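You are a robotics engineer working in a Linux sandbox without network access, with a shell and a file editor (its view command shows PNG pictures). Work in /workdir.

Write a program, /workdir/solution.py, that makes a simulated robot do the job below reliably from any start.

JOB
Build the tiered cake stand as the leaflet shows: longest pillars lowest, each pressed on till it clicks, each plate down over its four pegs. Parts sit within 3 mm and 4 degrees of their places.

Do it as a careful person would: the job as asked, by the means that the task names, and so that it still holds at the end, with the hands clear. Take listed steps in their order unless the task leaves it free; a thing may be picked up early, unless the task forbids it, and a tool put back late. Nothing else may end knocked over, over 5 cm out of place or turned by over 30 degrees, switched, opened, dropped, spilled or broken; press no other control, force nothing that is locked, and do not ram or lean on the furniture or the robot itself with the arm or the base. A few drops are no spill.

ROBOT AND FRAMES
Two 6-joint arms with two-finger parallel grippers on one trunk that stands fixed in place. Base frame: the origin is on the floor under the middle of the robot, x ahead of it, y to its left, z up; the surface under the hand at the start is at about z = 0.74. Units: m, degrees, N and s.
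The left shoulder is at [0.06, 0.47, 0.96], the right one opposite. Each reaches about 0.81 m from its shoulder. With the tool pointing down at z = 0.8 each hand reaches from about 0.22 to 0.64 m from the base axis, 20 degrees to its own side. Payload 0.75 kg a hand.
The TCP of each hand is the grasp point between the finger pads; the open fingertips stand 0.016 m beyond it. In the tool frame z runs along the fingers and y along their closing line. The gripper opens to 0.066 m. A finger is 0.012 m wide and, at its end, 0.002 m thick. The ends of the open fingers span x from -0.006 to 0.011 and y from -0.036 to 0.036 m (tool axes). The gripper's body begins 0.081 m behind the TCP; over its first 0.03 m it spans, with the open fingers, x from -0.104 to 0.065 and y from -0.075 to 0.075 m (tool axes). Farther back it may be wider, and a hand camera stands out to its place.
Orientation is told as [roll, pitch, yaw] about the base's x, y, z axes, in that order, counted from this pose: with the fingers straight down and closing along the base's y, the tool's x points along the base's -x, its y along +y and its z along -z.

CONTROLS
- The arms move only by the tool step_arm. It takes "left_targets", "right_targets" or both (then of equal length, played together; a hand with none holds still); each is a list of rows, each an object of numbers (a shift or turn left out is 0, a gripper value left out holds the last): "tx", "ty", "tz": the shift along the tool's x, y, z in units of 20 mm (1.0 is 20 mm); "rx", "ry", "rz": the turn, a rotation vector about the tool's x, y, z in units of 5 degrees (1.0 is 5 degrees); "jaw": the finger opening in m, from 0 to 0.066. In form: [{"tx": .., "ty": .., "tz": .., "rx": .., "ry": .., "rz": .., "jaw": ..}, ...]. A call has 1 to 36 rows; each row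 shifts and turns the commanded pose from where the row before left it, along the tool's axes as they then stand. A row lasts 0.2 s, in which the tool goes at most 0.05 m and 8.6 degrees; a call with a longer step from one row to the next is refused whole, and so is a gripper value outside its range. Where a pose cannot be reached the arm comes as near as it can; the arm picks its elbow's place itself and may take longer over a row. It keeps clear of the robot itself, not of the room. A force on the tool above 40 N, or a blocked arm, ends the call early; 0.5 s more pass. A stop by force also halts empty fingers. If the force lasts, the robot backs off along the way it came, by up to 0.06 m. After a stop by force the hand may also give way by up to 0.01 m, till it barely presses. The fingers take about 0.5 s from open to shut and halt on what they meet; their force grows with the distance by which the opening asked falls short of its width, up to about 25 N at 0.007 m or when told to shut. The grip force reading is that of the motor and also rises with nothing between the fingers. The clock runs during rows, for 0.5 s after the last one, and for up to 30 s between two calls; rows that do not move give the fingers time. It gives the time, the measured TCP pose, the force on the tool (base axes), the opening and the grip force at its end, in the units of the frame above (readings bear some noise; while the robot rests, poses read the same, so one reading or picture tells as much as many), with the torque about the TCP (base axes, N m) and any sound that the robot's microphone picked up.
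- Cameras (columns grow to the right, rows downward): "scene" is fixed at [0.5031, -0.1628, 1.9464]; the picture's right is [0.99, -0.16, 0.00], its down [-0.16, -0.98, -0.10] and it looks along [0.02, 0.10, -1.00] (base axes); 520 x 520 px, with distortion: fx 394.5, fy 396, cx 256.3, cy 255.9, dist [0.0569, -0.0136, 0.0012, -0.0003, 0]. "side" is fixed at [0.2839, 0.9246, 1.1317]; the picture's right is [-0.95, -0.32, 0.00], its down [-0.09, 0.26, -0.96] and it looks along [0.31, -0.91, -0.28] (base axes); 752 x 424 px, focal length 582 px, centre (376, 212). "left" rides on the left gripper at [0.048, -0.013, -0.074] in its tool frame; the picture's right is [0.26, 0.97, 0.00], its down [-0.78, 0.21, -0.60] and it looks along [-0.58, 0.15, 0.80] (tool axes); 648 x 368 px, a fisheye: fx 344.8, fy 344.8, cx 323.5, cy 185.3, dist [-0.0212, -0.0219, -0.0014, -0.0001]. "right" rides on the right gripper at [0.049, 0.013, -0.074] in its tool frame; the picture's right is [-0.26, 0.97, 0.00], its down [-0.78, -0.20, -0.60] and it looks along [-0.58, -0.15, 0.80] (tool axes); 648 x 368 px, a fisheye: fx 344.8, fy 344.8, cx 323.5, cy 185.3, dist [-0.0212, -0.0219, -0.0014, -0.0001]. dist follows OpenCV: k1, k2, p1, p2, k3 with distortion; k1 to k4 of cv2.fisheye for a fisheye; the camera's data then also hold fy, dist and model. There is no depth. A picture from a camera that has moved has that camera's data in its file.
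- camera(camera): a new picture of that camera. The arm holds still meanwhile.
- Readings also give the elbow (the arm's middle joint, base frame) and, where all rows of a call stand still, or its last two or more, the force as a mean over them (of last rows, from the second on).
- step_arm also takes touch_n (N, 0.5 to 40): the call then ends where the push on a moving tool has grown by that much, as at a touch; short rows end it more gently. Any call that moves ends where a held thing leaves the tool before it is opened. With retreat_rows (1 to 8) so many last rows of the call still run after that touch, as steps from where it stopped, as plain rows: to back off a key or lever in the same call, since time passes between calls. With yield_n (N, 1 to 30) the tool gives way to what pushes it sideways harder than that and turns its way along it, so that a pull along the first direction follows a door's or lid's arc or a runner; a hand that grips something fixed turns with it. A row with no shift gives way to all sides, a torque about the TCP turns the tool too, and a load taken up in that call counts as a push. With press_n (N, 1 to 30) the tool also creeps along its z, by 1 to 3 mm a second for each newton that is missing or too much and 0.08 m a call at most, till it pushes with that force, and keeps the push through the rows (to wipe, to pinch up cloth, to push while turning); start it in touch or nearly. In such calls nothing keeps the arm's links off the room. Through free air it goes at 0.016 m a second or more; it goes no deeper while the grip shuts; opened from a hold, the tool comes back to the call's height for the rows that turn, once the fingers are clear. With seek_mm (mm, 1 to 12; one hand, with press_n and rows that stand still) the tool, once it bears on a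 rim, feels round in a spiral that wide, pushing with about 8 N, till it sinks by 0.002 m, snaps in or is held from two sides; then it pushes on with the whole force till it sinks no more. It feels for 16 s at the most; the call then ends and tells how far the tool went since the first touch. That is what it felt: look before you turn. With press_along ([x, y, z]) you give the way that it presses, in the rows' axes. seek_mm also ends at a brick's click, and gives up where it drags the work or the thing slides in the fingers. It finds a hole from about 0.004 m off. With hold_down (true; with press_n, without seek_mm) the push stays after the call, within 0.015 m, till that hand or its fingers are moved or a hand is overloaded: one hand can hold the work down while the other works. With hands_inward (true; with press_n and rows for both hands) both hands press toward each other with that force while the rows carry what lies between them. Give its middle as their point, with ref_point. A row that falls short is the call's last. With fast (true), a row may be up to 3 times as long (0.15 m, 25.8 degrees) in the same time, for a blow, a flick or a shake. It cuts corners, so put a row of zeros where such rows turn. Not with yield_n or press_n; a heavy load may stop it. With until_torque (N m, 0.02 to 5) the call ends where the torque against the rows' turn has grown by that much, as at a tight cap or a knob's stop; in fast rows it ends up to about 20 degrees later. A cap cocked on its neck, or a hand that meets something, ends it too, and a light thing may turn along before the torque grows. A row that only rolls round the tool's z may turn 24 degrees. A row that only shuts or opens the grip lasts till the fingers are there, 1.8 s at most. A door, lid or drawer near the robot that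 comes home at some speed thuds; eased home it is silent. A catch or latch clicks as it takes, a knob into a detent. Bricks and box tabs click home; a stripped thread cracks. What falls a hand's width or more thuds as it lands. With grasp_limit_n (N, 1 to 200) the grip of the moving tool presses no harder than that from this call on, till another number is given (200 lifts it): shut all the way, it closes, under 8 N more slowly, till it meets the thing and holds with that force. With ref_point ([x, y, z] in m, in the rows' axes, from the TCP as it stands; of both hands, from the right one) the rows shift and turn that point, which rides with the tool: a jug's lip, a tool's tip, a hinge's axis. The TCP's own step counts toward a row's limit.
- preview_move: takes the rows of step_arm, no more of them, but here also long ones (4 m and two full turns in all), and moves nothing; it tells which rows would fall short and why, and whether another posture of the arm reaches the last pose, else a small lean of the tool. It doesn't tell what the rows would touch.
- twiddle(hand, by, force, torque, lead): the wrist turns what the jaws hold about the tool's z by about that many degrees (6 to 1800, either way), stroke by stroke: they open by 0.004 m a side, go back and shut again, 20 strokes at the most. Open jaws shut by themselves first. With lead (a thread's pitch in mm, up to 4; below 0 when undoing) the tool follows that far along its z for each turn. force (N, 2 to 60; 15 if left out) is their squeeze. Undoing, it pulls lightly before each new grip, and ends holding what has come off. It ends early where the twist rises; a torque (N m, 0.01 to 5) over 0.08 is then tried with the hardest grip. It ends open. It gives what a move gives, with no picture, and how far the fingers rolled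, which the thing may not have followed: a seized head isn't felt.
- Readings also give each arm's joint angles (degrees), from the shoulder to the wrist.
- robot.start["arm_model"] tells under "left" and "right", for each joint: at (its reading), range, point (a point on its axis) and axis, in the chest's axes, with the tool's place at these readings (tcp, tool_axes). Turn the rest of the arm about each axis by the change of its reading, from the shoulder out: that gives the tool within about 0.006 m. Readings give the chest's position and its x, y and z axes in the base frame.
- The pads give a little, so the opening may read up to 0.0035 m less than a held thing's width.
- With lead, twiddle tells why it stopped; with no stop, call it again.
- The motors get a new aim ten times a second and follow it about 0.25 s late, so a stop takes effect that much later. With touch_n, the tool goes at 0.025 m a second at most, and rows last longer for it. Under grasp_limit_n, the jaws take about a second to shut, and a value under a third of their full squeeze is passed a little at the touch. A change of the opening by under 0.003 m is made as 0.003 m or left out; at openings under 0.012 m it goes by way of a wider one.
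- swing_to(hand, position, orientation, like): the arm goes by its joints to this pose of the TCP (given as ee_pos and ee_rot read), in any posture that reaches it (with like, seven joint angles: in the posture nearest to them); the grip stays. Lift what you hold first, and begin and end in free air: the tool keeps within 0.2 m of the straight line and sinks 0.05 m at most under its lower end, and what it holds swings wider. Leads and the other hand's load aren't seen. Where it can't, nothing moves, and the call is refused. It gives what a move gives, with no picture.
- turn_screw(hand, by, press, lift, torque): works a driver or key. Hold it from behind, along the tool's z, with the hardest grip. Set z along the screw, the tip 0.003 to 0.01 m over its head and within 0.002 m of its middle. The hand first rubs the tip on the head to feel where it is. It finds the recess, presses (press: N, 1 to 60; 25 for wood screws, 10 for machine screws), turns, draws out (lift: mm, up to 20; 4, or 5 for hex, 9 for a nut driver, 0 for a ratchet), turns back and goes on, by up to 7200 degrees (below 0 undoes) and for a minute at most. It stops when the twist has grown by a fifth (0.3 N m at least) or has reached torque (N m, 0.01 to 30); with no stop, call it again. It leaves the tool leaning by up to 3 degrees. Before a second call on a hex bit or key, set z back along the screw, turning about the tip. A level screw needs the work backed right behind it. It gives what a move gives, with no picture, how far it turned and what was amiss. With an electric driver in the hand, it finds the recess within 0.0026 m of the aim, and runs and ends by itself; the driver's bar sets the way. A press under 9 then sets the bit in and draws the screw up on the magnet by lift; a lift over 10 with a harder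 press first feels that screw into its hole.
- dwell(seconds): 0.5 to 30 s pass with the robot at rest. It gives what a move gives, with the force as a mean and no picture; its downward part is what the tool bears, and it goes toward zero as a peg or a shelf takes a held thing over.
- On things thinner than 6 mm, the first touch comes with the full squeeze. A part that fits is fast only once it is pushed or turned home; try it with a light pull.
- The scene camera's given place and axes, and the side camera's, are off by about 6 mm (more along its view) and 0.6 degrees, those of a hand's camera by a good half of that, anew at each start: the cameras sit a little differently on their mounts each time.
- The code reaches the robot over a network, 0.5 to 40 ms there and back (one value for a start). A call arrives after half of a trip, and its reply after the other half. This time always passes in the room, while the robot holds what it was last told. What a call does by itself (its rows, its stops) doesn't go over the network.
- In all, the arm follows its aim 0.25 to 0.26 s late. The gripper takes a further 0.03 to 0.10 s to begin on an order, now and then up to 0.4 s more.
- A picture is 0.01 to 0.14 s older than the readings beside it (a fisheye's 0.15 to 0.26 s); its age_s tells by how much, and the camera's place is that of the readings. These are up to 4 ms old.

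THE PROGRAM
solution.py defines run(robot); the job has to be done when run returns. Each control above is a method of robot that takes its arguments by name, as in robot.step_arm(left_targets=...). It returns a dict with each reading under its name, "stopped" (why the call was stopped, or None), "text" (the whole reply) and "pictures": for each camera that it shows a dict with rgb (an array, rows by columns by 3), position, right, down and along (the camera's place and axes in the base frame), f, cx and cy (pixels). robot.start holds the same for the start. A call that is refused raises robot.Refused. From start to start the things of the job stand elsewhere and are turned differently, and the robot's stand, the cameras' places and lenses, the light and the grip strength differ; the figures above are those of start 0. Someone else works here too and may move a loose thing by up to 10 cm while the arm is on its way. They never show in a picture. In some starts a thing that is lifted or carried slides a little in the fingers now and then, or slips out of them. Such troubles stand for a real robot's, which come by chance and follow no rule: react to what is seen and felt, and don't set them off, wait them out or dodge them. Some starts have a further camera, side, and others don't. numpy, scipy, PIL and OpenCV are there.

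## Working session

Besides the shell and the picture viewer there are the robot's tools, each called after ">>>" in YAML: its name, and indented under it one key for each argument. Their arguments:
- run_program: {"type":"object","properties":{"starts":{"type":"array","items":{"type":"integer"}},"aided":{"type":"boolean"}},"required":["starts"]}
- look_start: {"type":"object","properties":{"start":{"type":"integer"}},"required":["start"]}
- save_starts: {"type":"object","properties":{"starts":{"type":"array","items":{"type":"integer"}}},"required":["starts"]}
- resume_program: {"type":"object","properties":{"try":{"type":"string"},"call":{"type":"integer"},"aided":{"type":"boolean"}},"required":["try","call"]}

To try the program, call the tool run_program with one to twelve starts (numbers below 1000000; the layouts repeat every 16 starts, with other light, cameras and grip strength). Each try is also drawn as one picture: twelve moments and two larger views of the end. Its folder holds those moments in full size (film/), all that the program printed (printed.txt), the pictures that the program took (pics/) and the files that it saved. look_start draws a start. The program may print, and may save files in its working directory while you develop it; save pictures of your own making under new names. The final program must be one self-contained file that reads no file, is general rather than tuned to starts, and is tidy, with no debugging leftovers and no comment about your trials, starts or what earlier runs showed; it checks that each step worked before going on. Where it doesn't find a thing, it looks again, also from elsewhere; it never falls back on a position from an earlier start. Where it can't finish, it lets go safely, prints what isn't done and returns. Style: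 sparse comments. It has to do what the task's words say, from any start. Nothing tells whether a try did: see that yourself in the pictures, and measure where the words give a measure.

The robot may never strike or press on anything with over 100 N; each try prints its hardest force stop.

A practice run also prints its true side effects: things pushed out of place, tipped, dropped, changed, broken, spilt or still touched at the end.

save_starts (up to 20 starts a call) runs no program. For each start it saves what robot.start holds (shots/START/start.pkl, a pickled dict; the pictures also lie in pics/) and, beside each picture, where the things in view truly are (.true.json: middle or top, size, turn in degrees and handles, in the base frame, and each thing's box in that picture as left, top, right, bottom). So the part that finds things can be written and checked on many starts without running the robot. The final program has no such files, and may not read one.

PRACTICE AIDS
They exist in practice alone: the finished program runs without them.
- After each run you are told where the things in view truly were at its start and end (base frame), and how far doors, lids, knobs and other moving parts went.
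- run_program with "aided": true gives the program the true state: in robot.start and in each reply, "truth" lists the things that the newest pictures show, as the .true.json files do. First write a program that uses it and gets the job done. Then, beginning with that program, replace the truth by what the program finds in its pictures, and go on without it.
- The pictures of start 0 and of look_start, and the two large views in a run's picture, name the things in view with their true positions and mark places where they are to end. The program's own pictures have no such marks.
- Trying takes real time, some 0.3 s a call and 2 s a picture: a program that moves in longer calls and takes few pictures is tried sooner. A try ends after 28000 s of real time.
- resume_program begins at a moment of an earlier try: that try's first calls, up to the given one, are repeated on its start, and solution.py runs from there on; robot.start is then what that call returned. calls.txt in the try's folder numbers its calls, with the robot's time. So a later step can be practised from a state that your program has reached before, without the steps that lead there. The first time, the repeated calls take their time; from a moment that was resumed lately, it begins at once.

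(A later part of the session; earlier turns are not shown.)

```bash
cd /workdir && cat m/d_track.py m/e_pillars.py
```

```text
# ---------------------------------------------------------------- calibration and tracking

def soft_weights(errors, sigmas):
    return 1 / (sigmas ** 2 + 0.5 * errors ** 2)


class Tracker:
    """An iterated Kalman filter over each arm's errors and the plates' poses.

    An arm's state is its joint offsets, its sag per N m, its camera's mounting error and the small
    error left over in its latest picture.
    """
    OFFSET, SAG, MOUNT, SLACK, ARM = slice(0, 6), slice(6, 12), slice(12, 18), slice(18, 24), 24
    SLACK_SIGMA = np.r_[[0.0005] * 3, [rad(0.12)] * 3]

    def __init__(self, mounts):
        self.mounts = mounts
        self.plates = [Plate(level) for level in range(4)]
        arm = np.r_[rad([2, 1.5, 1.5, 3, 3, 3]), rad([1e-3, 0.08, 0.15, 0.3, 0.3, 1e-3]),
                    0.0025, 0.0025, 0.004, rad([0.5] * 3), self.SLACK_SIGMA]
        self.P = np.diag(np.r_[arm, arm, np.ones(24), 0.5] ** 2)
        self.x = np.zeros(len(self.P))

    def _arm(self, side):
        first = self.ARM * (side == "left")
        return np.arange(first, first + self.ARM)

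    def _plate(self, plate):
        return 2 * self.ARM + 6 * plate.level + np.arange(6)

    def _reset(self, where, values, sigmas):
        self.x[where], self.P[where], self.P[:, where] = values, 0, 0
        self.P[where, where] = np.square(sigmas)

    def _place(self, plate):
        x = self.x[self._plate(plate)]
        plate.M = pose(spin([x[3], x[4], 0]) @ rot(2, x[5]), x[:3])
        while plate.seat is not None:
            self.plates[plate.level - 1].M = plate.M @ inverse(plate.seat)
            plate = self.plates[plate.level - 1]

    def expect(self, plate, M, across, height, tilt, turn, on=None):
        """Sets a plate's pose and how sure it is, if need be against another plate that it stands on."""
        where = self._plate(plate)
        self._reset(where, np.r_[M[:3, 3], -M[1, 2], M[0, 2], np.arctan2(M[1, 0], M[0, 0])],
                    [across, across, height, tilt, tilt, turn])
        if on:
            tie = np.eye(len(self.x))
            tie[where, self._plate(on)] = 1
            self.P = tie @ self.P @ tie.T
        self._place(plate)

    def track_held(self, view, plate, M):
        """Fits a plate that hangs in the hand at about M. That tells nothing about the arm."""
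        x, P = self.x.copy(), self.P
        self.P = 1e-4 * P
        self.expect(plate, M, 0.0025, 0.002, rad(2), rad(3))
        shown = self.track(view, plate, solids([]))
        self.x, self.P, M = x, P, plate.M
        self.expect(plate, M, 0.01, 0.01, rad(3), rad(5))
        return shown

    def loosen(self, plate, across, turn):
        where = self._plate(plate)[[0, 1, 5]]
        self.P[where, where] += np.square([across, across, turn])

    def joint_error(self, side, q, load=0.0):
        x = self.x[self._arm(side)]
        return x[self.OFFSET] + x[self.SAG] * weight_torques(side, q, load)

    def slack(self, side, M, sign=1):
        slack = sign * self.x[self._arm(side)][self.SLACK]
        return pose(spin(slack[3:]) @ M[:3, :3], M[:3, 3] + slack[:3])

    def mount(self, side):
        error = self.x[self._arm(side)][self.MOUNT]
        return self.mounts[side] @ pose(spin(error[3:]), error[:3])

    def _aim(self, view):
        """Sets the view's pose from the state and gives its twists for that arm's state."""
        tool, axes, points = chain(view.side, view.q + self.joint_error(view.side, view.q, view.load))
        view.tool = self.slack(view.side, tool)
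        view.M = view.tool @ self.mount(view.side)
        joints = twists(axes, points)
        return np.hstack([joints, joints * weight_torques(view.side, view.q, view.load),
                          free_twists(view.M[:3, :3].T, view.eye), free_twists(np.eye(3), tool[:3, 3])])

    def _relative(self, view, plate):
        """The plate's twist against the camera for each state."""
        self._place(plate)
        T = np.zeros((6, len(self.x)))
        T[:, self._arm(view.side)] = -self._aim(view)
        T[:, self._plate(plate)] = free_twists(np.eye(3), plate.M[:3, 3])
        return T

    def doubt(self, view, plate, point=np.zeros(3)):
        """How uncertain the place of a point of the plate is, sideways and against the camera."""
        T = self._relative(view, plate)
        shift = np.hstack([np.eye(3), np.cross(apply(plate.M, point), np.eye(3))])[:2] @ T
        return np.sqrt(np.trace(shift @ self.P @ shift.T))

    def begin(self, view):
        arm = self._arm(view.side)
        self._reset(arm[self.SLACK], 0, self.SLACK_SIGMA)
        self._aim(view)
        doubt = np.sqrt(self.P[arm[self.MOUNT], arm[self.MOUNT]][:3].sum())
        view.hide_fingers(view.tool, view.jaw, 5 + 4000 * doubt)

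    def _settle(self, view, plate, marks, prior, stiffness):
        for _ in range(2):
            T = self._relative(view, plate)
            errors, slopes = view.misses(marks, plate.M)
            J = slopes @ T
            J[:, -1] = marks.swell
            errors = errors + marks.swell * self.x[-1]
            w = soft_weights(errors, marks.sigmas)
            A = stiffness + J.T @ (J * w[:, None])
            self.x = self.x - np.linalg.solve(A, stiffness @ (self.x - prior) + J.T @ (w * errors))
        self._relative(view, plate)
        return A, np.abs(view.misses(marks, plate.M)[0] + marks.swell * self.x[-1])

    def _fit(self, view, plate, others, guess):
        prior, stiffness = self.x.copy(), np.linalg.inv(self.P)
        if guess is not None:
            middle = Marks(np.zeros((2, 3)), np.eye(2), view.project(guess), np.ones(2), np.zeros(2))
            errors, slopes = view.misses(middle, plate.M)
            J = slopes @ self._relative(view, plate)
            self.x = self.x - self.P @ J.T @ np.linalg.solve(J @ self.P @ J.T + np.eye(2), errors)
            self._settle(view, plate, middle, prior, stiffness)
        pixels = int(1.5 * self.doubt(view, plate) * view.focal[0] / norm(view.eye - plate.M[:3, 3]))
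        reaches = (10, 6, 5, 4) if guess is not None else (min(max(pixels, 6), 18), 6, 5, 4)
        for reach in reaches:
            blockers = np.vstack([others, solids(plate.pillars())])
            rim, rim_count = rim_marks(view, plate, blockers, reach)
            if len(rim.targets) < 18:
                return False
            if reach == 5 and spots_of(plate) and not plate.turn_known:
                turn = self._plate(plate)[5]
                self.x[turn] = prior[turn] = self.x[turn] + best_turn(view, plate, blockers)
                self._place(plate)
            spots, spot_count = spot_marks(view, plate, blockers, reach + 2) if reach <= 5 else (no_marks(), 0)
            posts = post_marks(view, plate, others, reach) if reach <= 5 else no_marks()
            A, errors = self._settle(view, plate, joined([rim, posts, spots]), prior, stiffness)
        on_rim = (errors[:len(rim.targets)] < 0.5 + rim.sigmas).sum()
        on_spot = (errors[len(errors) - len(spots.targets):].reshape(-1, 2).max(1) < 3.5 * spots.sigmas[::2]).sum()
        surprise = (self.x - prior) @ stiffness @ (self.x - prior)
        view.note = (plate.level, on_rim, rim_count, on_spot, spot_count, round(surprise, 1))  # DEV
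        view.marks = getattr(view, "marks", {}); view.marks[plate.level] = (rim, spots)  # DEV
        found = on_rim / rim_count + (on_spot + 0.5) / (spot_count + 1)
        if found < 1.15 or surprise > 40 or (on_spot < 2 and spots_of(plate) and not plate.turn_known):
            return False
        self.P = np.linalg.inv(A)
        plate.turn_known = True
        return True

    def track(self, view, plate, others):
        """Refines the state from one plate. None: it is hardly in view. False: it is not there."""
        self._reset([-1], 0, [0.5])
        doubt, to = self.doubt(view, plate), view.eye - plate.M[:3, 3]
        shown = view.sees(apply(plate.M, ring(plate.shape.white, 32)), np.vstack([others, solids(plate.pillars())]))
        if shown.mean() < 0.22 or norm(to) > 0.55 or to[2] < 0.35 * norm(to):
            return None
        guesses = [None] if doubt < 0.004 else []
        guesses += [point for _, point in find_discs(view, plate.shape, plate.M[2, 3], plate.M[:3, 3],
                                                     min(3 * doubt + 0.01, 0.16), 2)]
        prior = self.x.copy()
        for guess in guesses:
            if self._fit(view, plate, others, guess):
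                break
            self.x = prior.copy()
            self._relative(view, plate)
        else:
            return False
        for other in self.plates:
            self._place(other)
        return True


# ---------------------------------------------------------------- finding pillars

def outline_points(view, cylinders):
    """Points of a pillar's outline, with their pixels and outward normals."""
    M = along(cylinders[0, 3:6], cylinders[0, :3])
    eye = apply(inverse(M), view.eye)
    points, tangents = [], []
    for row in cylinders[1:]:
        bottom = (row[:3] - M[:3, 3]) @ M[:3, 2]
        count = int(np.clip(row[7] * view.focal[0] / norm(row[:3] - view.eye), 8, 40))
        for z in (bottom, bottom + row[6]):
            points.append(ring(row[7], count, z))
            tangents.append(ring(1, count, phase=np.pi / 2))
    heights = np.arange(0.014, cylinders[0, 6] - 0.008, 0.005)
    for sign in (1, -1):
        angle = np.arctan2(eye[1], eye[0]) + sign * np.arccos(min(1, SHAFT / np.hypot(eye[0], eye[1])))
        points.append(ring(SHAFT, 1, phase=angle) + heights[:, None] * UP)
        tangents.append(np.tile(UP, (len(heights), 1)))
    points, tangents = apply(M, np.vstack(points)), np.vstack(tangents) @ M[:3, :3].T
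    pixels = view.project(points)
    normals = unit(view.project(points + 1e-4 * tangents) - pixels)[:, ::-1] * [1, -1]
    ahead, behind = (np.isfinite(cylinder_hits(view.eye, view.rays(pixels + step * normals), cylinders))
                     for step in (0.3, -0.3))
    edge = ahead != behind
    return points[edge], pixels[edge], (normals * np.where(ahead, -1, 1)[:, None])[edge]


def edge_marks(view, pillar, others, reach):
    """Where the pillar's gold ends, and how many such points should show."""
    own = pillar.cylinders()
    points, pixels, normals = outline_points(view, own)
    beside = view.rays(pixels + 3 * normals)
    good = np.isinf(cylinder_hits(view.eye, beside, np.vstack([own, others])))
    good &= cylinder_hits(view.eye, view.rays(pixels), others) > norm(points - view.eye, axis=1)
    good &= view.shows(pixels) & view.shows(pixels + 3 * normals)
    points, pixels, normals = points[good], pixels[good], normals[good]
    if not len(points):
        return no_marks(), 0
    gold = np.clip(view.profiles(view.gold, pixels, normals, reach + 4), 0, 0.55)
    colour = np.stack([view.profiles(image, pixels, normals, reach + 4) for image in (view.red, view.green, view.blue)])
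    drop = (gold[:, :-6] + gold[:, 1:-5] - gold[:, 5:-1] - gold[:, 6:]) / 2
    steps = np.arange(-reach - 1, reach + 2)
    contrast = norm(colour[..., 2:-4] - colour[..., 4:-2], axis=0)
    merit = np.maximum(drop, 0) * np.sqrt(contrast) * np.exp(-0.5 * (steps / reach) ** 2)
    rows, rough = np.arange(len(points)), merit.argmax(1)
    at, height, inside = peak(contrast * (np.abs(steps - steps[rough][:, None]) <= 2))
    good = inside & (np.abs(at - rough) < 1.6) & (drop[rows, rough] > 0.13) & (height > 8)
    targets = (pixels * normals).sum(1) + at - reach - 1
    return Marks(apply(inverse(pillar.M), points[good]), normals[good], targets[good], np.full(good.sum(), 0.7),
                 np.ones(good.sum())), len(points)


def post_marks(view, plate, others, reach):
    """The outlines of the pillars that stand on a plate, as marks of the plate."""
    marks, pillars = [], plate.pillars()
    for pillar in pillars:
        own, _ = edge_marks(view, pillar, np.vstack([others, solids(p for p in pillars if p is not pillar)]), reach)
        marks.append(own._replace(points=apply(inverse(plate.M) @ pillar.M, own.points), sigmas=2 * own.sigmas,
                                  swell=0 * own.swell))
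    return joined(marks)


def fit_pillar(pillar, views, others, sigmas, reaches):
    """Moves the pillar onto its outlines; sigmas tell how freely it shifts and turns in its own axes.

    Gives the share of the outline that was found.
    """
    first, middle = pillar.M, pillar.middle
    T = free_twists(first[:3, :3].T, middle)
    x, stiffness = np.zeros(6), np.diag(1 / np.square(sigmas))
    for reach in reaches:
        found = [edge_marks(view, pillar, others, reach) for view in views]
        for _ in range(2):
            A, b, near = stiffness.copy(), stiffness @ x, 0
            for view, (marks, _) in zip(views, found):
                errors, slopes = view.misses(marks, pillar.M)
                J, w = slopes @ T, 0.3 * soft_weights(errors, marks.sigmas * reach / 3)
                A, b, near = A + J.T @ (J * w[:, None]), b + J.T @ (w * errors), near + (np.abs(errors) < 1.5).sum()
            x = x - np.linalg.solve(A, b)
            R = first[:3, :3] @ spin(x[3:])
            pillar.M = pose(R, middle + first[:3, :3] @ x[:3] - R[:, 2] * pillar.body / 2)
    return near / (sum(count for _, count in found) + 10)


def fit_loose(pillar, views, others, reaches=(8, 5, 3), height=0.003):
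    if pillar.standing:
        pillar.M = pose(p=pillar.M[:3, 3])
        return fit_pillar(pillar, views, others, [0.005, 0.005, height, 0.003, 0.003, 1e-4], reaches)
    pillar.M = along(pillar.M[:3, 2], pillar.M[:3, 3])
    return fit_pillar(pillar, views, others, [0.005, height, 0.007, 23 * height, 0.15, 1e-4], reaches)


def edge_field(view, spread):
    """Strength and way of the colour edges, as the cosine and sine of twice their normal's angle."""
    slopes = np.array([np.gradient(image) for image in (view.red, view.green, view.blue)])
    yy, xx, xy = (slopes[:, 0] ** 2).sum(0), (slopes[:, 1] ** 2).sum(0), slopes.prod(1).sum(0)
    scale = cv2.dilate(xx + yy, np.ones((3, 3))) + 16
    return [np.pad(cv2.GaussianBlur(image / scale, (0, 0), spread)[1:-1, 1:-1], 1) for image in (xx - yy, 2 * xy)]


def arc_points(view, M, arcs, step=0.0):
    """Points on arcs (radius, height, half angle, count) round M's z, centred on the side facing the camera."""
    facing = np.arctan2(*apply(inverse(M), view.eye)[1::-1]) + step
    return apply(M, np.vstack([ring(radius, 1, z, facing + angle) for radius, z, half, count in arcs
                               for angle in rad(np.linspace(-half, half, count))]))


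def arc_scores(view, field, M, arcs, shifts):
    """How well arcs lie along edges under each shift."""
    points = arc_points(view, M, arcs)
    tx, ty = unit(view.project(arc_points(view, M, arcs, 0.01)) - view.project(points)).T
    pixels = view.project(points + shifts[:, None])
    return ((ty ** 2 - tx ** 2) * sample(field[0], pixels) - 2 * tx * ty * sample(field[1], pixels)).mean(1)


def lattice(spans, steps):
    return np.array(list(itertools.product(*(np.arange(-span, span + 1e-9, step) for span, step in zip(spans, steps)))))


def fit_held(pillar, view):
    """Fits a pillar that may have slid and turned between the pads: first its top, then its foot. Gives a score."""
    y, body = view.tool[:3, 1], pillar.body
    axis, top = unit(pillar.M[:3, 2] - y * (pillar.M[:3, 2] @ y)), apply(pillar.M, UP * body)
    head = first = pose(np.stack([np.cross(y, axis), y, axis], 1), top - y * ((top - view.tool[:3, 3]) @ y))
    ray = unit(np.cross(np.cross(y, view.eye - top), y))
    rings = [(COLLAR, 0, 174, 30), (0.0025, 0.008, 158, 8), (PEG_RADIUS, 0.0055, 165, 12), (PEG_RADIUS, 0, 60, 9)]
    for spread, spans, steps, leans in ((2.0, (13, 2.4, 10), (0.65, 0.6, 2.5), (0, -8, 8, -16, 16)),
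                                        (0.8, (1.2, 0.75, 2.5), (0.2, 0.15, 0.5), (0, -4, 4))):
        field, shifts = edge_field(view, spread), lattice(spans, steps) @ [np.cross(y, ray), y, ray] / 1000
        poses = [head @ pose(rot(1, lean)) for lean in rad(leans)]
        scores = np.array([arc_scores(view, field, M, rings, shifts) for M in poses])
        lean, shift = np.unravel_index(scores.argmax(), scores.shape)
        head, score = moved(poses[lean], shifts[shift]), scores.max()

    turns = rad(lattice((6, 20), (0.3, 0.25)))
    turned = Rotation.from_rotvec(np.pad(turns, ((0, 0), (0, 1))) @ first[:3, :3].T)
    foot = pose(first[:3, :3], head[:3, 3] - body * axis)
    shifts = body * (axis - turned.apply(axis))
    inner, outer = (np.clip(sample(view.gold, view.project(arc_points(view, foot, [(radius, 0, 60, 15)]) + shifts[:, None])), 0, 0.5)
                    for radius in (COLLAR - 0.001, COLLAR + 0.001))
    scores = arc_scores(view, field, foot, [(COLLAR, 0, 75, 21), (COLLAR, 0.003, 60, 9)], shifts) + (inner - 1.5 * outer).mean(1)
    likely = np.exp(-(turns[:, 0] / rad(3)) ** 2) + np.exp(-((turns[:, 1] - turn_between(first, head)[1]) / rad(12)) ** 2)
    best = np.argmax(scores + 0.15 * likely)
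    pillar.M = pose(turned[best].as_matrix() @ foot[:3, :3], foot[:3, 3] + shifts[best])
    pillar.notes = [np.degrees(turns[best]).round(1), scores[best].round(2)]  # DEV
    return score


def explain(view, evidence, mask):
    return np.where(cv2.dilate(mask, np.ones((5, 5))) > 0, np.minimum(evidence, 0), evidence)


def gold_evidence(view, plates, pillars=()):
    """Above zero for gold that these things don't explain, below zero where no pillar can be."""
    evidence = np.clip((view.gold - 0.33) / 0.1, -1.5, 1)
    known = view.silhouette(solids(pillars))
    for plate in plates:
        rows = plate.cylinders()
        face = view.silhouette(upright(plate.M, [(0, 0, 0, 0, plate.shape.white - 0.003)]))
        known |= view.silhouette(rows[:1]) & ~face | view.silhouette(np.vstack([rows[1:], solids(plate.pillars())]))
    return explain(view, evidence, known) * view.free


def support(pillar, views, evidences):
    """The evidence within the pillar's outlines: its sum, and its mean."""
    masks = [view.silhouette(pillar.cylinders()) & view.free for view in views]
    total = sum(float(evidence[mask > 0].sum()) for mask, evidence in zip(masks, evidences))
    return total, total / (sum(int(mask.sum()) for mask in masks) + 200)


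def find_pillars(views, plates, known, low, high, floor=TABLE + 0.005):
    """The pillars that lie or stand within a box, the clearest first."""
    step, turns = 0.003, rad(np.arange(0, 180, 10))
    grid = np.stack(np.meshgrid(np.arange(low[0], high[0], step), np.arange(low[1], high[1], step)), -1)
    layers = [np.dstack([grid, np.full(grid.shape[:2], floor + z)]) for z in (0.012, 0.025, 0.038)]
    pixels = [view.project(np.array(layers)) for view in views]
    shown = [view.shows(at) for view, at in zip(views, pixels)]
    y, x = np.mgrid[-9:10, -9:10] * step
    bars = [(np.abs(x * np.cos(a) + y * np.sin(a)) < 0.024) & (np.abs(y * np.cos(a) - x * np.sin(a)) < 0.007)
            for a in turns]
    evidences = [gold_evidence(view, plates, known) for view in views]
    found, tried = [], np.zeros((2,) + grid.shape[:2], bool)
    for _ in range(30):
        hull = sum(sample(cv2.blur(e, (3, 3)), at) * seen for e, at, seen in zip(evidences, pixels, shown))
        hull = (hull / (sum(shown) + 1.0)).astype(np.float32)
        lying = np.array([cv2.filter2D(hull[0], -1, bar / bar.sum()) for bar in bars])
        scores = np.array([cv2.blur(hull.mean(0), (3, 3)), lying.max(0)]) * ~tried
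        if scores.max() < 0.15:
            break
        others, trials = solids([*known, *found, *(p for plate in plates for p in plate.pillars())]), []
        best = np.unravel_index(scores.argmax(), scores.shape)[1:]
        distance = norm(grid - grid[best], axis=-1)
        for kind, score in enumerate(scores * (distance < 0.016)):
            at = np.unravel_index(score.argmax(), score.shape)
            if score[at] < 0.5 * scores.max():
                continue
            tried[kind] |= norm(grid - grid[at], axis=-1) < 0.012
            axis = ring(1, 1, phase=turns[lying[:, at[0], at[1]].argmax()])[0]
            for tier, body in enumerate(PILLAR_BODY):
                starts = [pose(p=[*grid[at], floor])] if kind == 0 else [
                    along(way * axis, layers[0][at] + axis * (slide - way * body / 2))
                    for way in (1, -1) for slide in np.arange(-0.024, 0.025, 0.006)]
                pillars = sorted((Pillar(tier, M) for M in starts), key=lambda p: -support(p, views, evidences)[0])
                trials += {round(p.M[:3, 2] @ axis): p for p in pillars[::-1]}.values()
        shares = [fit_loose(pillar, views, others) for pillar in trials]
        sums = [support(pillar, views, evidences) for pillar in trials]
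        best = int(np.argmax([total * (0.5 + share) for (total, _), share in zip(sums, shares)]))
        trials[best].note = (round(scores.max(), 2), round(shares[best], 2), round(sums[best][1], 2), sorted([int(t * (0.5 + s)) for (t, _), s in zip(sums, shares)])[::-1][:3])  # DEV
        if shares[best] > 0.3 and sums[best][1] > 0.3:
            found.append(trials[best])
            evidences = [explain(view, e, view.silhouette(found[-1].cylinders())) for view, e in zip(views, evidences)]
        else: REJ.append(trials[best])  # DEV
    return found
REJ = []  # DEV
```

```bash
cd /workdir && cat m/f_arm.py m/g_table.py m/z_dev.py
```

```text
# ---------------------------------------------------------------- moving the arms

STIFFNESS = np.array([43, 265, 227, 10, 37, 10.0])
SAFE_LOW, SAFE_HIGH = rad([-100, -70, 29, -150, 13, -170]), rad([100, 65.5, 150, 150, 120, 170])
PARKED = rad([-20, 0, 70, 0, 100, 0])
NIMBLE = np.array([0.12, 0, 0, 1, 1, 1])
WIDE = 0.066


class Link:
    """The robot, its latest readings and the sounds heard."""

    def __init__(self, robot):
        self.robot, self.readings, self.heard = robot, robot.start, ""

    def call(self, control, **arguments):
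        self.readings = getattr(self.robot, control)(**arguments)
        self.heard += str(self.readings.get("heard") or "")
        LOG.call(control, arguments, self.readings)  # DEV
        return self.readings["stopped"]

    def picture(self, camera):
        reply = self.robot.camera(camera=camera)
        LOG.call("camera", dict(camera=camera), reply)  # DEV
        return View(reply["pictures"][camera])

    def tool(self, side):
        turn = Rotation.from_euler("xyz", self.readings[side + "_ee_rot"], degrees=True)
        return pose(turn.as_matrix() @ DOWN_POSE, self.readings[side + "_ee_pos"])


def row_between(A, B):
    step = np.r_[(inverse(A) @ B)[:3, 3] / 0.02, np.degrees(turn_between(A, B)) / 5]
    return dict(zip(("tx", "ty", "tz", "rx", "ry", "rz"), map(float, step)))


class Arm:
    """Steers by joint angles, allowing for the joints' errors, friction and give."""

    def __init__(self, link, tracker, side):
        self.link, self.tracker, self.side = link, tracker, side
        self.command = self.q
        self.lags = rad([[-0.2, -0.25, -0.4, -0.1, -0.05, -0.1], [0.05, 1.25, 0.25, 0.3, 0.3, 0.1]])
        self.pushing, self.in_step = np.zeros(6), False
        self.jaw = WIDE
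        self.part, self.hold = None, None
        self.lens = View(link.robot.start["pictures"][side])

    def posture(self, M):
        """The joint readings that go with a pose read from the motors."""
        rough = rad(self.link.readings[self.side + "_joint angles"])[[0, 1, 3, 4, 5, 6]]
        return min(postures(self.side, M), key=lambda q: np.abs(q - rough).sum(), default=rough)

    @property
    def q(self):
        return self.posture(self.link.tool(self.side))

    @property
    def opening(self):
        return self.link.readings[self.side + "_opening"]

    @property
    def gap(self):
        """How far apart the fingers stand; the pads give when they grip."""
        return self.opening + (0.005 if self.part else 0)

    @property
    def load(self):
        return self.part.mass if self.part else 0.0

    def tool_at(self, q):
        return self.tracker.slack(self.side, forward(self.side, q + self.tracker.joint_error(self.side, q, self.load)))

    @property
    def tool(self):
        return self.tool_at(self.q)

    def solve(self, M, leeway=0.0):
        """The joint readings at which the tool truly has this pose, or None."""
        for q in postures(self.side, self.tracker.slack(self.side, M, -1))[:1]:
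            q = q - self.tracker.joint_error(self.side, q, self.load)
            if np.all(q > SAFE_LOW - leeway) and np.all(q < SAFE_HIGH + leeway):
                return q
        return None

    def give(self, q, force):
        """How far beyond q the joints must be sent for the tool to push with this force."""
        M, axes, points = chain(self.side, q)
        return np.cross(axes, M[:3, 3] - points) @ (force + 9.81 * self.load * UP) / STIFFNESS

    def send(self, aims, speed=0.04, **options):
        rows = []
        for aim in aims:
            aim = np.clip(aim, JOINT_LOW + rad(0.5), JOINT_HIGH - rad(0.5))
            for count in itertools.count(1):
                poses = [forward(self.side, q) for q in np.linspace(self.command, aim, count + 1)]
                steps = [row_between(A, B) for A, B in zip(poses, poses[1:])]
                sizes = np.array([list(step.values()) for step in steps])
                if norm(sizes[:, :3], axis=1).max() * 0.02 < speed and norm(sizes[:, 3:], axis=1).max() < 1.65:
                    break
            rows += [dict(step, jaw=float(self.jaw)) for step in steps]
            self.command = aim
        for first in range(0, len(rows), 36):
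            stopped = self.link.call("step_arm", **{self.side + "_targets": rows[first:first + 36]}, **options)
            if stopped:
                self.command, self.pushing, self.in_step = self.q - self.lags.mean(0), np.zeros(6), False
                raise Trouble("the %s arm was stopped: %s" % (self.side, stopped))

    def get_in_step(self):
        """Rows are relative, so after a stop the commanded pose has to be set outright."""
        if not self.in_step:
            M = forward(self.side, self.command)
            angles = Rotation.from_matrix(M[:3, :3] @ DOWN_POSE).as_euler("xyz", degrees=True)
            self.in_step = not self.link.call("swing_to", hand=self.side, position=M[:3, 3].tolist(), orientation=angles.tolist(),
                                              like=np.insert(np.degrees(self.command), 2, 0).tolist())

    def follow(self, path, force=np.zeros(3), rest=2, speed=0.04, learn=True):
        """Takes the joints along a path. A joint trails its aim by a lag that depends on the way it goes."""
        at = self.q
        lag, way, aims = at - self.command + self.pushing, np.zeros(6), []
        for goal in path:
            turning = np.abs(goal - at) > rad([0.02, 0.02, 0.03, 0.08, 0.06, 0.15])
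            way = np.where(turning, np.sign(goal - at), way)
            lag = np.where(turning, np.where(way > 0, *self.lags), lag)
            at = np.where(turning, goal, at)
            self.pushing = self.give(at, force)
            aims.append(at - lag + self.pushing)
        self.send(aims + aims[-1:] * rest, speed)
        if learn:
            miss = np.clip(self.q - at, -rad(0.8), rad(0.8)) * np.abs(way)
            self.lags += miss * np.where([way > 0, way < 0], 0.55, 0.25)

    def line_to(self, M, step=0.008):
        start = self.tool
        shift, turn = M[:3, 3] - start[:3, 3], turn_between(start, M)
        count = int(np.ceil(max(norm(shift) / step, norm(turn) / rad(4), 1)))
        path = [self.solve(pose(start[:3, :3] @ spin(turn * t), start[:3, 3] + shift * t), rad(4))
                for t in np.arange(1, count + 1) / count]
        if any(q is None for q in path) or np.abs(np.diff([self.q] + path, axis=0)).max() > rad(25):
            raise Trouble("the %s arm cannot go there" % self.side)
        return path

    def glide(self, M, step=0.008, **options):
        self.follow(self.line_to(M, step), **options)

    def trim(self, M, tolerance):
        for _ in range(4):
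            if norm((self.tool - M)[:3, 3] * [1, 1, 0.6]) < tolerance:
                break
            self.glide(M, rest=1)

    def align(self, M, marks):
        """Brings points of the tool straight over their places at pose M, with the joints that stick least."""
        for _ in range(5):
            miss = (apply(M, marks) - apply(self.tool, marks))[:, :2]
            if norm(miss, axis=1).max() < 0.0006:
                break
            tool, axes, points = chain(self.side, self.q)
            J = np.vstack([np.cross(axes, mark - points).T[:2] for mark in apply(tool, marks)]) * NIMBLE
            step = NIMBLE * (J.T @ np.linalg.solve(J @ J.T + 2e-4 * np.eye(len(J)), miss.ravel()))
            self.send([self.command + np.clip(step, -rad(1), rad(1))] * 3)

    def sink(self, height):
        """Goes on down to a height, leaving the joints to trail as they do."""
        path = self.line_to(moved(self.tool, UP * min(height - self.tool[2, 3], -0.001)), 0.003)
        self.send(np.array(path + path[-1:]) + self.command - self.q)

    def press(self, forces):
        """Pushes straight down with each force in turn, yielding the depth reached after each."""
        start, q, command, steer = self.tool[:3, 3], self.q, self.command, np.zeros(6)
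        M, axes, points = chain(self.side, q)
        slopes = twists(axes, points - M[:3, 3])
        for force in forces:
            steer += 0.7 * np.linalg.solve(slopes, np.r_[(start - self.tool[:3, 3])[:2], np.zeros(4)])
            self.send([command - force * slopes[2] / STIFFNESS + steer] * 3)
            yield start[2] - self.tool[2, 3]

    def relax(self):
        """Lets go of all push without moving."""
        self.pushing = np.zeros(6)
        self.send([self.q - self.lags.mean(0)] * 2, speed=0.015)

    def set_jaw(self, jaw):
        self.jaw = jaw
        self.send([self.command])

    def grip(self, part):
        """Notes how a part lies in the hand; a pillar's own axes are turned to face the fingers."""
        self.part, self.hold = part, inverse(part.M) @ self.tool
        if isinstance(part, Pillar):
            self.hold = pose(rot(2, -heading_of(self.hold))) @ self.hold

    @property
    def carried(self):
        return self.tool @ inverse(self.hold)

    def picture(self):
        view = self.link.picture(self.side)
        view.side, view.jaw, view.load = self.side, self.gap, self.load
        view.q = self.posture(view.M @ inverse(self.tracker.mounts[self.side]))
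        return view

    def field(self):
        """What the camera can see past the fingers and their load, as a view in the tool's axes."""
        self.lens.M = self.tracker.mount(self.side)
        self.lens.hide_fingers(np.eye(4), self.gap if self.part else WIDE, 14)
        self.lens.free[:12] = 0
        if self.part:
            self.lens.hide(self.part.cylinders(inverse(self.hold)))
        return self.lens


# ---------------------------------------------------------------- the table

class Table:
    """A map from the scene camera of how far each spot lies inside the table, on bare wood and on a tray."""
    STEP = 0.005
    XS, YS = np.arange(0.1, 0.95, STEP), np.arange(-0.9, 0.9, STEP)
    GRID = np.stack(np.broadcast_arrays(XS[:, None], YS, TABLE), -1)

    def __init__(self, scene, plates):
        pixels = scene.project(self.GRID)
        red, green, blue = (np.log(sample(cv2.medianBlur(image, 3), pixels) + 6)
                            for image in (scene.red, scene.green, scene.blue))
        middles = np.array([plate.M[:2, 3] for plate in plates])
        gaps = [norm(self.GRID[..., :2] - plate.M[:2, 3], axis=-1) - plate.shape.radius for plate in plates]
        hue = 1.6 * green - blue - 0.6 * red
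        hue -= np.percentile(hue[(gaps[0] > 0.015) & (gaps[0] < 0.04)], 65)
        across = (self.YS > middles[:, 1].min() - 0.29) & (self.YS < middles[:, 1].max() + 0.22)
        profile = np.percentile((np.clip(hue, -0.15, 0.03) + 0.2 * green)[:, across], 60, axis=1)
        rise = ndimage.gaussian_filter1d(profile, 1.5, order=1) * (self.XS > 0.24) * (self.XS < middles[0, 0] - 0.08)
        self.front = self.XS[rise.argmax()]
        top = (self.XS[:, None] > self.front) & across
        wood = (np.abs(hue) < 0.075) & (np.min(gaps[1:], 0) > 0.008) | (gaps[0] < 0.012)
        wood = ndimage.binary_opening(wood, np.ones((3, 3)))
        patches, _ = ndimage.label(wood)
        wood = ~ndimage.binary_opening(~wood | (np.bincount(patches.ravel())[patches] < 200), np.ones((9, 9)))
        self.inside, self.on_wood, self.on_tray = (
            self.STEP * ndimage.distance_transform_edt(mask) for mask in (top, wood | ~top, ~wood & top))

    def at(self, chart, points):
        return sample(chart, ((np.asarray(points)[..., :2] - self.GRID[0, 0, :2]) / self.STEP)[..., ::-1])
import pickle, os, time, copy, traceback  # DEV
class Log:  # DEV
    def __init__(s): s.calls=[]; s.snaps=[]; s.lines=[]; s.t0=time.process_time(); s.first=0; s.stop=None  # DEV
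    def call(s,control,args,r):  # DEV
        r=dict(r); r['pictures']={k:{a:b for a,b in v.items() if a!='rgb'} for k,v in (r.get('pictures') or {}).items()}  # DEV
        s.calls.append(dict(name=control,args=args,r=r))  # DEV
    quiet=False  # DEV
    def say(s,*a): s.quiet or s.lines.append(' '.join(map(str,a)).replace('np.float64','').replace('np.int64',''))  # DEV
    def miss(s,arm,M): s.say('    miss',len(s.calls),((arm.tool-M)[:3,3]*1e3).round(1),'%.1f'%np.degrees(norm(turn_between(arm.tool,M))))  # DEV
    def trouble(s,t):  # DEV
        s.say('TROUBLE',len(s.calls),t); s.ntrouble=getattr(s,'ntrouble',0)+1  # DEV
        if s.ntrouble>=OPT.get('troubles',99): raise SystemExit  # DEV
    def snap(s,b,kind):  # DEV
        def part(p): return None if p is None else (('plate',p.level) if isinstance(p,Plate) else dict(vars(p)))  # DEV
        st=dict(kind=kind,n=len(s.calls),x=b.tracker.x,P=b.tracker.P,mounts=b.tracker.mounts,plates=[{k:v for k,v in vars(p).items() if k!='shape'} for p in b.plates],loose=[dict(vars(p)) for p in b.world.loose],world={k:v for k,v in vars(b.world).items() if k not in('plates','loose','table')},arms=[dict({k:v for k,v in vars(a).items() if k not in('link','tracker','lens','part')},part=part(a.part)) for a in b.arms],job={k:v for k,v in vars(b).items() if k not in('link','tracker','plates','world','arms','stale')},stale=[a.side for a in getattr(b,'stale',[])])  # DEV
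        s.snaps.append(copy.deepcopy(st)); s.table=vars(b.world.table) if b.world.table else None  # DEV
        if kind=='step':  # DEV
            s.say('STEP',len(s.calls),'clock',b.link.readings['clock'],'cpu %.0f'%(time.process_time()-s.t0)); s.save()  # DEV
            if sum(t['kind']=='step' for t in s.snaps)>OPT.get('steps',999): raise SystemExit  # DEV
    def restore(s,b,st,table):  # DEV
        st=copy.deepcopy(st); b.tracker.x,b.tracker.P,b.tracker.mounts=st['x'],st['P'],st['mounts']  # DEV
        def pillar(d): p=Pillar(d['tier'],d['M']); vars(p).update(d); return p  # DEV
        for p,d in zip(b.plates,st['plates']): vars(p).update(d)  # DEV
        b.world.loose=[pillar(d) for d in st['loose']]; vars(b.world).update(st['world']); vars(b).update(st['job']); b.stale=[a for a in b.arms if a.side in st['stale']]  # DEV
        if table: b.world.table=Table.__new__(Table); vars(b.world.table).update(table)  # DEV
        for a,d in zip(b.arms,st['arms']): vars(a).update(d); a.part=None if d['part'] is None else b.plates[d['part'][1]] if isinstance(d['part'],tuple) else pillar(d['part'])  # DEV
    def start(s,b):  # DEV
        s.begin=dict(b.link.robot.start,pictures={k:{a:c for a,c in v.items() if a!='rgb'} for k,v in b.link.robot.start['pictures'].items()})  # DEV
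        if OPT.get('resume'):  # DEV
            L=pickle.load(open('/workdir/runs/%s/log.pkl'%OPT['resume'][0],'rb')); n=OPT['resume'][1]  # DEV
            s.restore(b,[t for t in L['snaps'] if t['n']==n and t['kind']=='step'][0],L['table']); s.calls=L['calls'][:n]; s.first=n; s.begin=L['begin']  # DEV
            b.link.readings=[c['r'] for c in s.calls if c['name']!='camera'][-1]  # DEV
    def save(s):  # DEV
        pickle.dump(dict(calls=s.calls,snaps=s.snaps,table=getattr(s,'table',None),begin=s.begin,first=s.first),open('log.pkl','wb')); open('log.txt','w').write('\n'.join(s.lines)+'\n')  # DEV
LOG=Log()  # DEV
OPT={}  # DEV
```

```bash
cd /workdir && cat m/g_plan.py
```

```text
# ---------------------------------------------------------------- planning

TRAY, TRAY_RIM, ABOVE_CLUTTER = TABLE + 0.008, TABLE + 0.011, TABLE + 0.085
GRIP_HEIGHT = 0.042, 0.032, 0.022
GRIP_ANGLES = 50, 45, 55, 60, 65, 70, 40
ANY_SEAT = {50: 0, 55: 0, 45: 0, 60: 0.5}
SWING_ROOM = 0.022
Choice = namedtuple("Choice", "cost M jaw")
NO_CHOICE = Choice(np.inf, None, None)
Plan = namedtuple("Plan", "cost arm part pick rest")
NO_PLAN = Plan(np.inf, None, None, None, None)


def cheapest(options, default=NO_CHOICE):
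    return min([default, *options], key=lambda option: option.cost)


@functools.lru_cache(None)
def hand_points(side, jaw):
    """Points all over the hand, in the tool's axes."""
    def prism(outline, half, y=0.0):
        return [(x, y + sign * half, z) for x, z in outline for sign in (1, -1)]

    hulls = finger_hulls(jaw) + [
        prism([(-0.017, -0.075), (0.020, -0.075), (0.020, -0.105), (-0.017, -0.105)], 0.077),
        prism([(-0.104, -0.104), (-0.116, -0.125), (-0.038, -0.150), (-0.038, -0.092)], 0.030),
        prism([(0.057, -0.075), (0.066, -0.088), (0.020, -0.110), (0.040, -0.070)], 0.019, 0.013 * SIDES[side]),
        prism([(-0.040, -0.140), (0.040, -0.140), (0.040, -0.240), (-0.040, -0.240)], 0.040)]
    points = np.vstack([np.linspace(a, b, int(norm(np.subtract(a, b)) / (0.006 if i < 2 else 0.016)) + 2)
                        for i, hull in enumerate(hulls) for a, b in itertools.combinations(hull, 2)])
    return points[np.unique((points / 0.003).round(), axis=0, return_index=True)[1]]


def laden_points(arm):
    """Points all over the hand and what it holds."""
    points = [hand_points(arm.side, round(max(arm.jaw, arm.opening), 2))]
    for row in arm.part.cylinders(inverse(arm.hold)) if arm.part else ():
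        points += [apply(along(row[3:6], row[:3]), ring(r, int(400 * r) + 5, z))
                   for z in (0, row[6]) for r in np.arange(row[7], 0, -0.015)]
    return np.vstack(points)


def hold_at(height, depth, heading, tilt, roll=np.pi):
    """The tool's pose in a part's axes, with the part's axis this deep between the pads."""
    R = tool_axes(heading, tilt, roll)
    return pose(R, UP * height - R @ [FINGER_X, 0, depth])


def pinch(heading, tilt, roll=np.pi):
    """A hold on a knob or peg, with the fingertips just above the plate."""
    return hold_at(0.003 + 0.008 * np.cos(tilt) + 0.005 * np.sin(tilt), 0.008, heading, tilt, roll)


def fingers_down(M, hold):
    """The tool's pose for a pillar lying at M, rolled so that the fingers come from above."""
    return along(M[:3, 2], M[:3, 3]) @ pose(rot(2, -np.pi / 2 - heading_of(hold))) @ hold


def strain(q):
    """Grows toward the ends of the joints' ranges and the straight wrist."""
    free = np.degrees(np.minimum(q - SAFE_LOW, SAFE_HIGH - q))
    return np.exp(-free / [10, 4, 6, 15, 6, 4]).sum()


class World:
    """What stands where, and how much room it leaves the hands."""

    def __init__(self, plates):
        self.plates, self.loose = plates, []
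        self.site = self.leaflet = self.table = None
        self.squeeze = 0.0

    @property
    def top(self):
        return [plate for plate in self.plates if plate.placed][-1]

    @property
    def spare(self):
        return [plate for plate in self.plates if not plate.placed]

    def obstacles(self, *left_out):
        """Cylinders for all parts but these; a plate that is left out takes its pillars with it."""
        plates = [plate for plate in self.plates if plate not in left_out]
        things = plates + [pillar for plate in plates for pillar in plate.pillars()]
        return solids(things + [pillar for pillar in self.loose if pillar not in left_out])

    def outlook(self, tier):
        """The space that the stand will fill by the time that these pillars go on."""
        pieces, z = [], TABLE
        for shape, body in zip(SHAPES[:tier + 1], PILLAR_BODY):
            pieces.append((0, 0, z, z + shape.thickness, shape.radius))
            z += shape.thickness + body
            pieces.append((0, 0, z - body, z + 0.008, shape.pegs + COLLAR))
        return upright(pose(p=[*self.site[:2], 0]), pieces)

    def spots(self, pillar, others):
        """Level places with room to lay a pillar: their costs, and the middle and axis that it would have."""
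        table = self.table
        grid = table.GRID[::3, ::3].reshape(-1, 3)
        grid = grid[(table.at(table.inside, grid) > 0.035) & (grid[:, 0] < self.leaflet[0] - 0.08)]
        middles, axes = np.repeat(grid, 6, 0), np.tile(ring(1, 12)[:6], (len(grid), 1))
        lines = middles[:, None] + axes[:, None] * np.linspace(-0.5, 0.5, 3)[:, None] * (pillar.body + 0.01)
        inside, on_tray, on_wood = (table.at(chart, lines).min(1) for chart in (table.inside, table.on_tray, table.on_wood))
        lift = UP * (COLLAR + (TRAY - TABLE) * (on_tray > 0))[:, None]
        gaps = cylinder_gaps((lines + lift[:, None]).reshape(-1, 3), others).reshape(len(lines), -1).min(1) - COLLAR
        costs = 3 * np.exp(-gaps / 0.012) + (on_tray == 0) * (0.4 + 5 * np.exp(-inside / 0.04))
        good = (inside > 0.035) & (np.maximum(on_tray, on_wood) > 0.02) & (gaps > 0.01)
        return costs[good], (middles + lift)[good], axes[good]

    def room(self, M, points, cylinders, floor=TRAY_RIM, tip_floor=None):
        """The least gap around a tool's points, less an allowance that grows away from the fingertips."""
        reach, points = norm(points, axis=1), apply(M, points)
        gaps = np.minimum(points[:, 2] - np.where(reach < 0.04, tip_floor or floor, floor), points[:, 0] - 0.17)
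        behind = (points[:, 1] > self.leaflet[1]) & (points[:, 2] < 1.05)
        gaps[behind] = np.minimum(gaps[behind], self.leaflet[0] - points[behind, 0])
        tops = np.maximum(cylinders[:, 2], cylinders[:, 2] + cylinders[:, 5] * cylinders[:, 6])
        near = (norm(cylinders[:, :2] - M[:2, 3], axis=1) < cylinders[:, 6] + cylinders[:, 7] + 0.25)
        near &= tops > points[:, 2].min() - 0.06
        low = points[:, 2] < tops[near].max(initial=0) + 0.06
        if low.any():
            gaps[low] = np.minimum(gaps[low], cylinder_gaps(points[low], cylinders[near]).min(1))
        return min((gaps - 0.0015 - 0.035 * np.minimum(reach, 0.15)).min(), 0.04)

    def choose(self, arm, poses, jaws, cylinders, tip_floor=None, rise=0.05, shoulder_limit=np.inf):
        """The best of these poses for the hand to come straight down to, and to open or shut in."""
        best = NO_CHOICE
        for M in poses:
            qs = arm.solve(M), arm.solve(moved(M, UP * rise))
            if qs[0] is None or qs[1] is None or qs[0][1] > shoulder_limit or np.abs(qs[0] - qs[1]).max() > rad(45):
                continue
            for jaw in jaws:
                cost = max(map(strain, qs)) + 40 * (jaws[0] - jaw)
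                points, room = hand_points(arm.side, jaw), np.inf
                for lift in (0, 0.015, 0.04):
                    if cost < best.cost and room > 0:
                        gap = self.room(moved(M, UP * lift), points, cylinders, tip_floor=tip_floor)
                        room = min(room, gap + self.squeeze)
                if 0 < room < np.inf:
                    best = cheapest([Choice(cost + 3 * np.exp(-room / 0.003), M, jaw)], best)
        return best

    def pick(self, arm, pillar, others, degrees, roll=np.pi, height=None):
        """The best way to take a pillar with the fingers at this angle to its axis."""
        height, tilt = height or GRIP_HEIGHT[pillar.tier], rad(degrees)
        if pillar.standing:
            poses = [pillar.M @ hold_at(height, 0.005, heading, tilt, roll) for heading in rad(np.arange(0, 360, 10))]
            return self.choose(arm, poses, (0.044, 0.038), others)
        M = fingers_down(pillar.M, hold_at(height, 0.008, 0, tilt, roll))
        return self.choose(arm, [M], (0.044, 0.038, 0.032), others, M[2, 3] - 0.03)

    def any_picks(self, arm, pillar):
        """Ways to take a pillar that need not suit setting it on a peg."""
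        others = self.obstacles(pillar)
        if pillar.standing:
            return [self.pick(arm, pillar, others, degrees, roll) for degrees in (40, 50) for roll in (0, np.pi)]
        heights = {round(h, 3) for h in (0.021, pillar.body / 2, pillar.body - 0.025)}
        picks = [self.pick(arm, pillar, others, degrees, roll, height)
                 for degrees in range(45, 140, 15) for roll in (0, np.pi) for height in heights]
        if pillar.body < WIDE - 0.018:
            middle = along(pillar.M[:3, 2], apply(pillar.M, UP * (pillar.body / 2 + 0.004))) @ pose(rot(0, -np.pi / 2))
            poses = [middle @ hold_at(0, 0.008, 0, rad(degrees), roll)
                     for degrees in range(-45, 46, 15) for roll in (0, np.pi)]
            by_ends = self.choose(arm, poses, (WIDE,), others, middle[2, 3] - 0.03)
            picks.append(by_ends._replace(cost=by_ends.cost + 1.5))
        return picks

    def next_peg(self, arm):
        """The empty peg farthest from this arm, so that no pillar stands in the way of a later one."""
        plate = self.top
        return max(set(range(4)) - plate.filled, key=lambda i: norm(apply(plate.M, plate.pegs[i]) - shoulder(arm.side)))

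    def seat(self, arm, hold):
        """The best way to set a pillar that is held so on the next peg, with shoulder travel left for pressing."""
        peg = apply(self.top.M, self.top.pegs[self.next_peg(arm)])
        poses = [pose(rot(2, heading), peg) @ hold for heading in rad(np.arange(0, 360, 5))]
        return self.choose(arm, poses, (0.044, 0.038, 0.034), self.obstacles(), rise=0.025, shoulder_limit=rad(63.2))

    def seat_costs(self, arm):
        height = GRIP_HEIGHT[self.top.level]
        return {degrees: self.seat(arm, hold_at(height, 0.007, 0, rad(degrees))).cost + abs(degrees - 50) / 25
                for degrees in GRIP_ANGLES}

    def direct_plan(self, arm, pillar, others, seat_costs, best=NO_PLAN):
        """The cheapest pick of a pillar that also lets the arm set it on the next peg, or else best."""
        for degrees, cost in seat_costs.items():
            if cost < best.cost:
                pick = self.pick(arm, pillar, others, degrees)
                best = cheapest([Plan(cost + pick.cost, arm, pillar, pick, None)], best)
        return best

    def lay_down(self, arm, pillar, hold, rest):
        """The way to bring a held pillar to a resting pose."""
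        M = rest @ hold if abs(rest[2, 2]) > 0.7 else fingers_down(rest, hold)
        jaws = (WIDE,) if abs(hold[2, 1]) > 0.7 else (0.044, 0.036)
        return self.choose(arm, [M], jaws, self.obstacles(pillar), M[2, 3] - 0.03)

    def rests(self, arm, pillar, setter, seat_costs):
        """Poses to lay a pillar in with their costs, lowest for those from which the setter can mount it."""
        others, rests = np.vstack([self.obstacles(pillar), self.outlook(pillar.tier)]), []
        costs, middles, axes = self.spots(pillar, others)
        costs += 2 * norm(middles - pillar.middle, axis=1)
        costs += sum(4 * np.abs(norm((middles - shoulder(each.side))[:, :2], axis=1) - 0.47) for each in (arm, setter))
        for _ in range(min(len(costs), 50)):
            best = costs.argmin()
            for axis in (axes[best], -axes[best]):
                rest = along(axis, middles[best] - axis * pillar.body / 2)
                then = self.direct_plan(setter, Pillar(pillar.tier, rest), others, seat_costs)
                rests.append((costs[best] + min(then.cost, 12), rest))
            costs[(norm(middles - middles[best], axis=1) < 0.04) & (axes @ axes[best] > 0.99)] = np.inf
        return sorted((rest for rest in rests if rest[0] < np.inf), key=lambda rest: rest[0])

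    def staging_plan(self, arm, pillar, setter, seat_costs):
        """The cheapest way to lay a pillar somewhere better."""
        best = NO_PLAN
        picks = sorted((pick for pick in self.any_picks(arm, pillar) if pick.M is not None), key=lambda pick: pick.cost)
        for (cost, rest), pick in itertools.product(self.rests(arm, pillar, setter, seat_costs) if picks else (), picks):
            if cost + pick.cost < best.cost:
                drop = self.lay_down(arm, pillar, inverse(pillar.M) @ pick.M, rest)
                best = cheapest([Plan(cost + pick.cost + drop.cost, arm, pillar, pick, rest)], best)
        return best

    def best_site(self):
        """The place near the base, on bare wood, that both arms reach best."""
        table, base = self.table, self.plates[0].M[:3, 3]
        shifts = np.array(list(itertools.product(range(-22, 9), range(-16, 17), [0]))) * 0.005

        def clearance(points):
            return np.minimum(table.at(table.on_wood, points), table.at(table.inside, points) + 0.005)

        needed = min(SHAPES[0].radius + 0.012, clearance([base])[0])
        free = (clearance(base + shifts) >= needed) & (clearance(base + shifts / 2) >= needed - 0.003)
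        right, left = (norm((base + shifts - shoulder(side))[:, :2], axis=1) for side in SIDES)
        costs = 60 * np.maximum(right - 0.65, 0) + 45 * np.maximum(left - 0.69, 0) + 6 * norm(shifts, axis=1)
        return base + shifts[np.argmin(np.where(free, costs + 0.4 * shifts.any(1), np.inf))]

    def in_the_way(self, arm, pillar):
        """Whether the base would run into a pillar on its way to the site, or the stand would hem it in."""
        base, axis = self.plates[0].M[:3, 3], apply(pillar.M, np.outer([0, 0.5, 1], UP * pillar.body))
        gap = min(norm((axis - base - t * (self.site - base))[:, :2], axis=1).min() for t in (0.5, 1)) - SHAPES[0].radius
        if gap > 0.08 or (gap < COLLAR + 0.008 and norm(self.site - base) > 0.012):
            return gap < 0.08
        later = self.direct_plan(arm, pillar, self.outlook(pillar.tier), ANY_SEAT).cost
        return later > 4 and (gap < 0.05 or later > self.direct_plan(arm, pillar, solids([]), ANY_SEAT).cost + 1)

    def drag_plan(self, arm, shift):
        """The cheapest hold on a peg of the base that leads the way."""
        base, best = self.plates[0], NO_PLAN
        for index, peg in enumerate(base.pegs):
            trailing = 1 - unit(base.M[:3, :3] @ peg) @ unit(shift)
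            others = np.vstack([self.around(base), np.delete(base.cylinders()[1:], index, 0)])
            for degrees in (10, 20, 30, 40) if trailing < 0.6 else ():
                poses = [base.M @ pose(p=peg) @ pinch(heading, rad(degrees)) for heading in rad(np.arange(0, 360, 15))]
                pick = self.choose(arm, [M for M in poses if arm.solve(moved(M, shift)) is not None], (0.034,), others, TABLE)
                best = cheapest([Plan(pick.cost + 4 * trailing + degrees / 60, arm, base, pick, None)], best)
        return best

    def homes(self, plate):
        """The four poses in which a plate lies over the pillars of the one below."""
        below = self.plates[plate.level - 1]
        height = PILLAR_BODY[below.level] + plate.shape.thickness
        return [below.M @ pose(rot(2, turn), UP * height) for turn in rad([45, 135, 225, 315])]

    def home_cost(self, arm, q, M):
        ends = arm.solve(M), arm.solve(moved(M, UP * 0.025))
        if ends[0] is None or ends[1] is None:
            return np.inf
        return max(map(strain, ends)) + 2.5 * (abs(ends[0][5] - q[5]) > rad(130))

    def around(self, plate):
        """The obstacles for fingers that come down beside a plate's knob or pegs."""
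        return np.vstack([self.obstacles(plate), plate.cylinders(moved(plate.M, -0.006 * UP))[:1]])

    def plate_plan(self, arm, plate):
        """The cheapest pick of a plate by its knob that also lets the arm bring it home."""
        best, others = NO_PLAN, np.vstack([self.around(plate), plate.cylinders()[1:-1]])
        for degrees, roll in [(d, np.pi) for d in range(10, 51, 5)] + [(d, 0) for d in (0, 10, 20, 40, 45, 50)]:
            for heading in rad(np.arange(0, 360, 5)):
                hold = pinch(heading, rad(degrees), roll)
                q = arm.solve(plate.M @ hold)
                if q is not None:
                    cost = min(self.home_cost(arm, q, home @ hold) for home in self.homes(plate)) + abs(degrees - 20) / 40
                    if cost + strain(q) < best.cost:
                        pick = self.choose(arm, [plate.M @ hold], (0.044,), others, TABLE)
                        best = cheapest([Plan(cost + pick.cost, arm, plate, pick, None)], best)
        return best

    def swing_room(self, arm, M, points=None):
        points = laden_points(arm) if points is None else points
        return self.room(M, points, self.obstacles(arm.part), ABOVE_CLUTTER)

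    def hover(self, arm, M):
        """The lowest pose straight above M from which the arm can swing freely, or else the highest one."""
        points, q = laden_points(arm), arm.solve(M, rad(4))
        while self.swing_room(arm, M, points) < SWING_ROOM:
            higher = arm.solve(moved(M, 0.01 * UP), rad(1))
            if higher is None or (q is not None and np.abs(higher - q).max() > rad(20)):
                break
            M, q = moved(M, 0.01 * UP), higher
        return M

    def route(self, arm, goal):
        """Joint angles to pass through on the way to a goal, raising the arm as far as needed."""
        points, start, routes = laden_points(arm), arm.q, []
        needed = min([SWING_ROOM] + [self.swing_room(arm, arm.tool_at(q), points) for q in (start, goal)]) - 0.004
        for first, last in ((0, 0), (0, 6), (6, 0), (6, 6), (0, 14), (14, 0), (14, 14), (24, 24), (36, 36)):
            lifts = rad([[0, -first, 0, 0, 0, 0], [0, -last, 0, 0, 0, 0]])
            stops = [start, start + lifts[0], goal + lifts[1], goal]
            path = np.vstack([np.linspace(a, b, int(np.abs((b - a) * [1, 1, 1, 0.4, 0.5, 0.3]).max() / rad(2.5)) + 2)
                              for a, b in zip(stops, stops[1:])])
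            room = min(self.swing_room(arm, arm.tool_at(q), points) for q in path)
            routes.append((room, stops))
            if room >= needed:
                break
        room, stops = max(routes, key=lambda route: route[0])
        if room < min(needed, 0.003):
            raise Trouble("no free way for the %s arm" % arm.side)
        return stops[1:]
```

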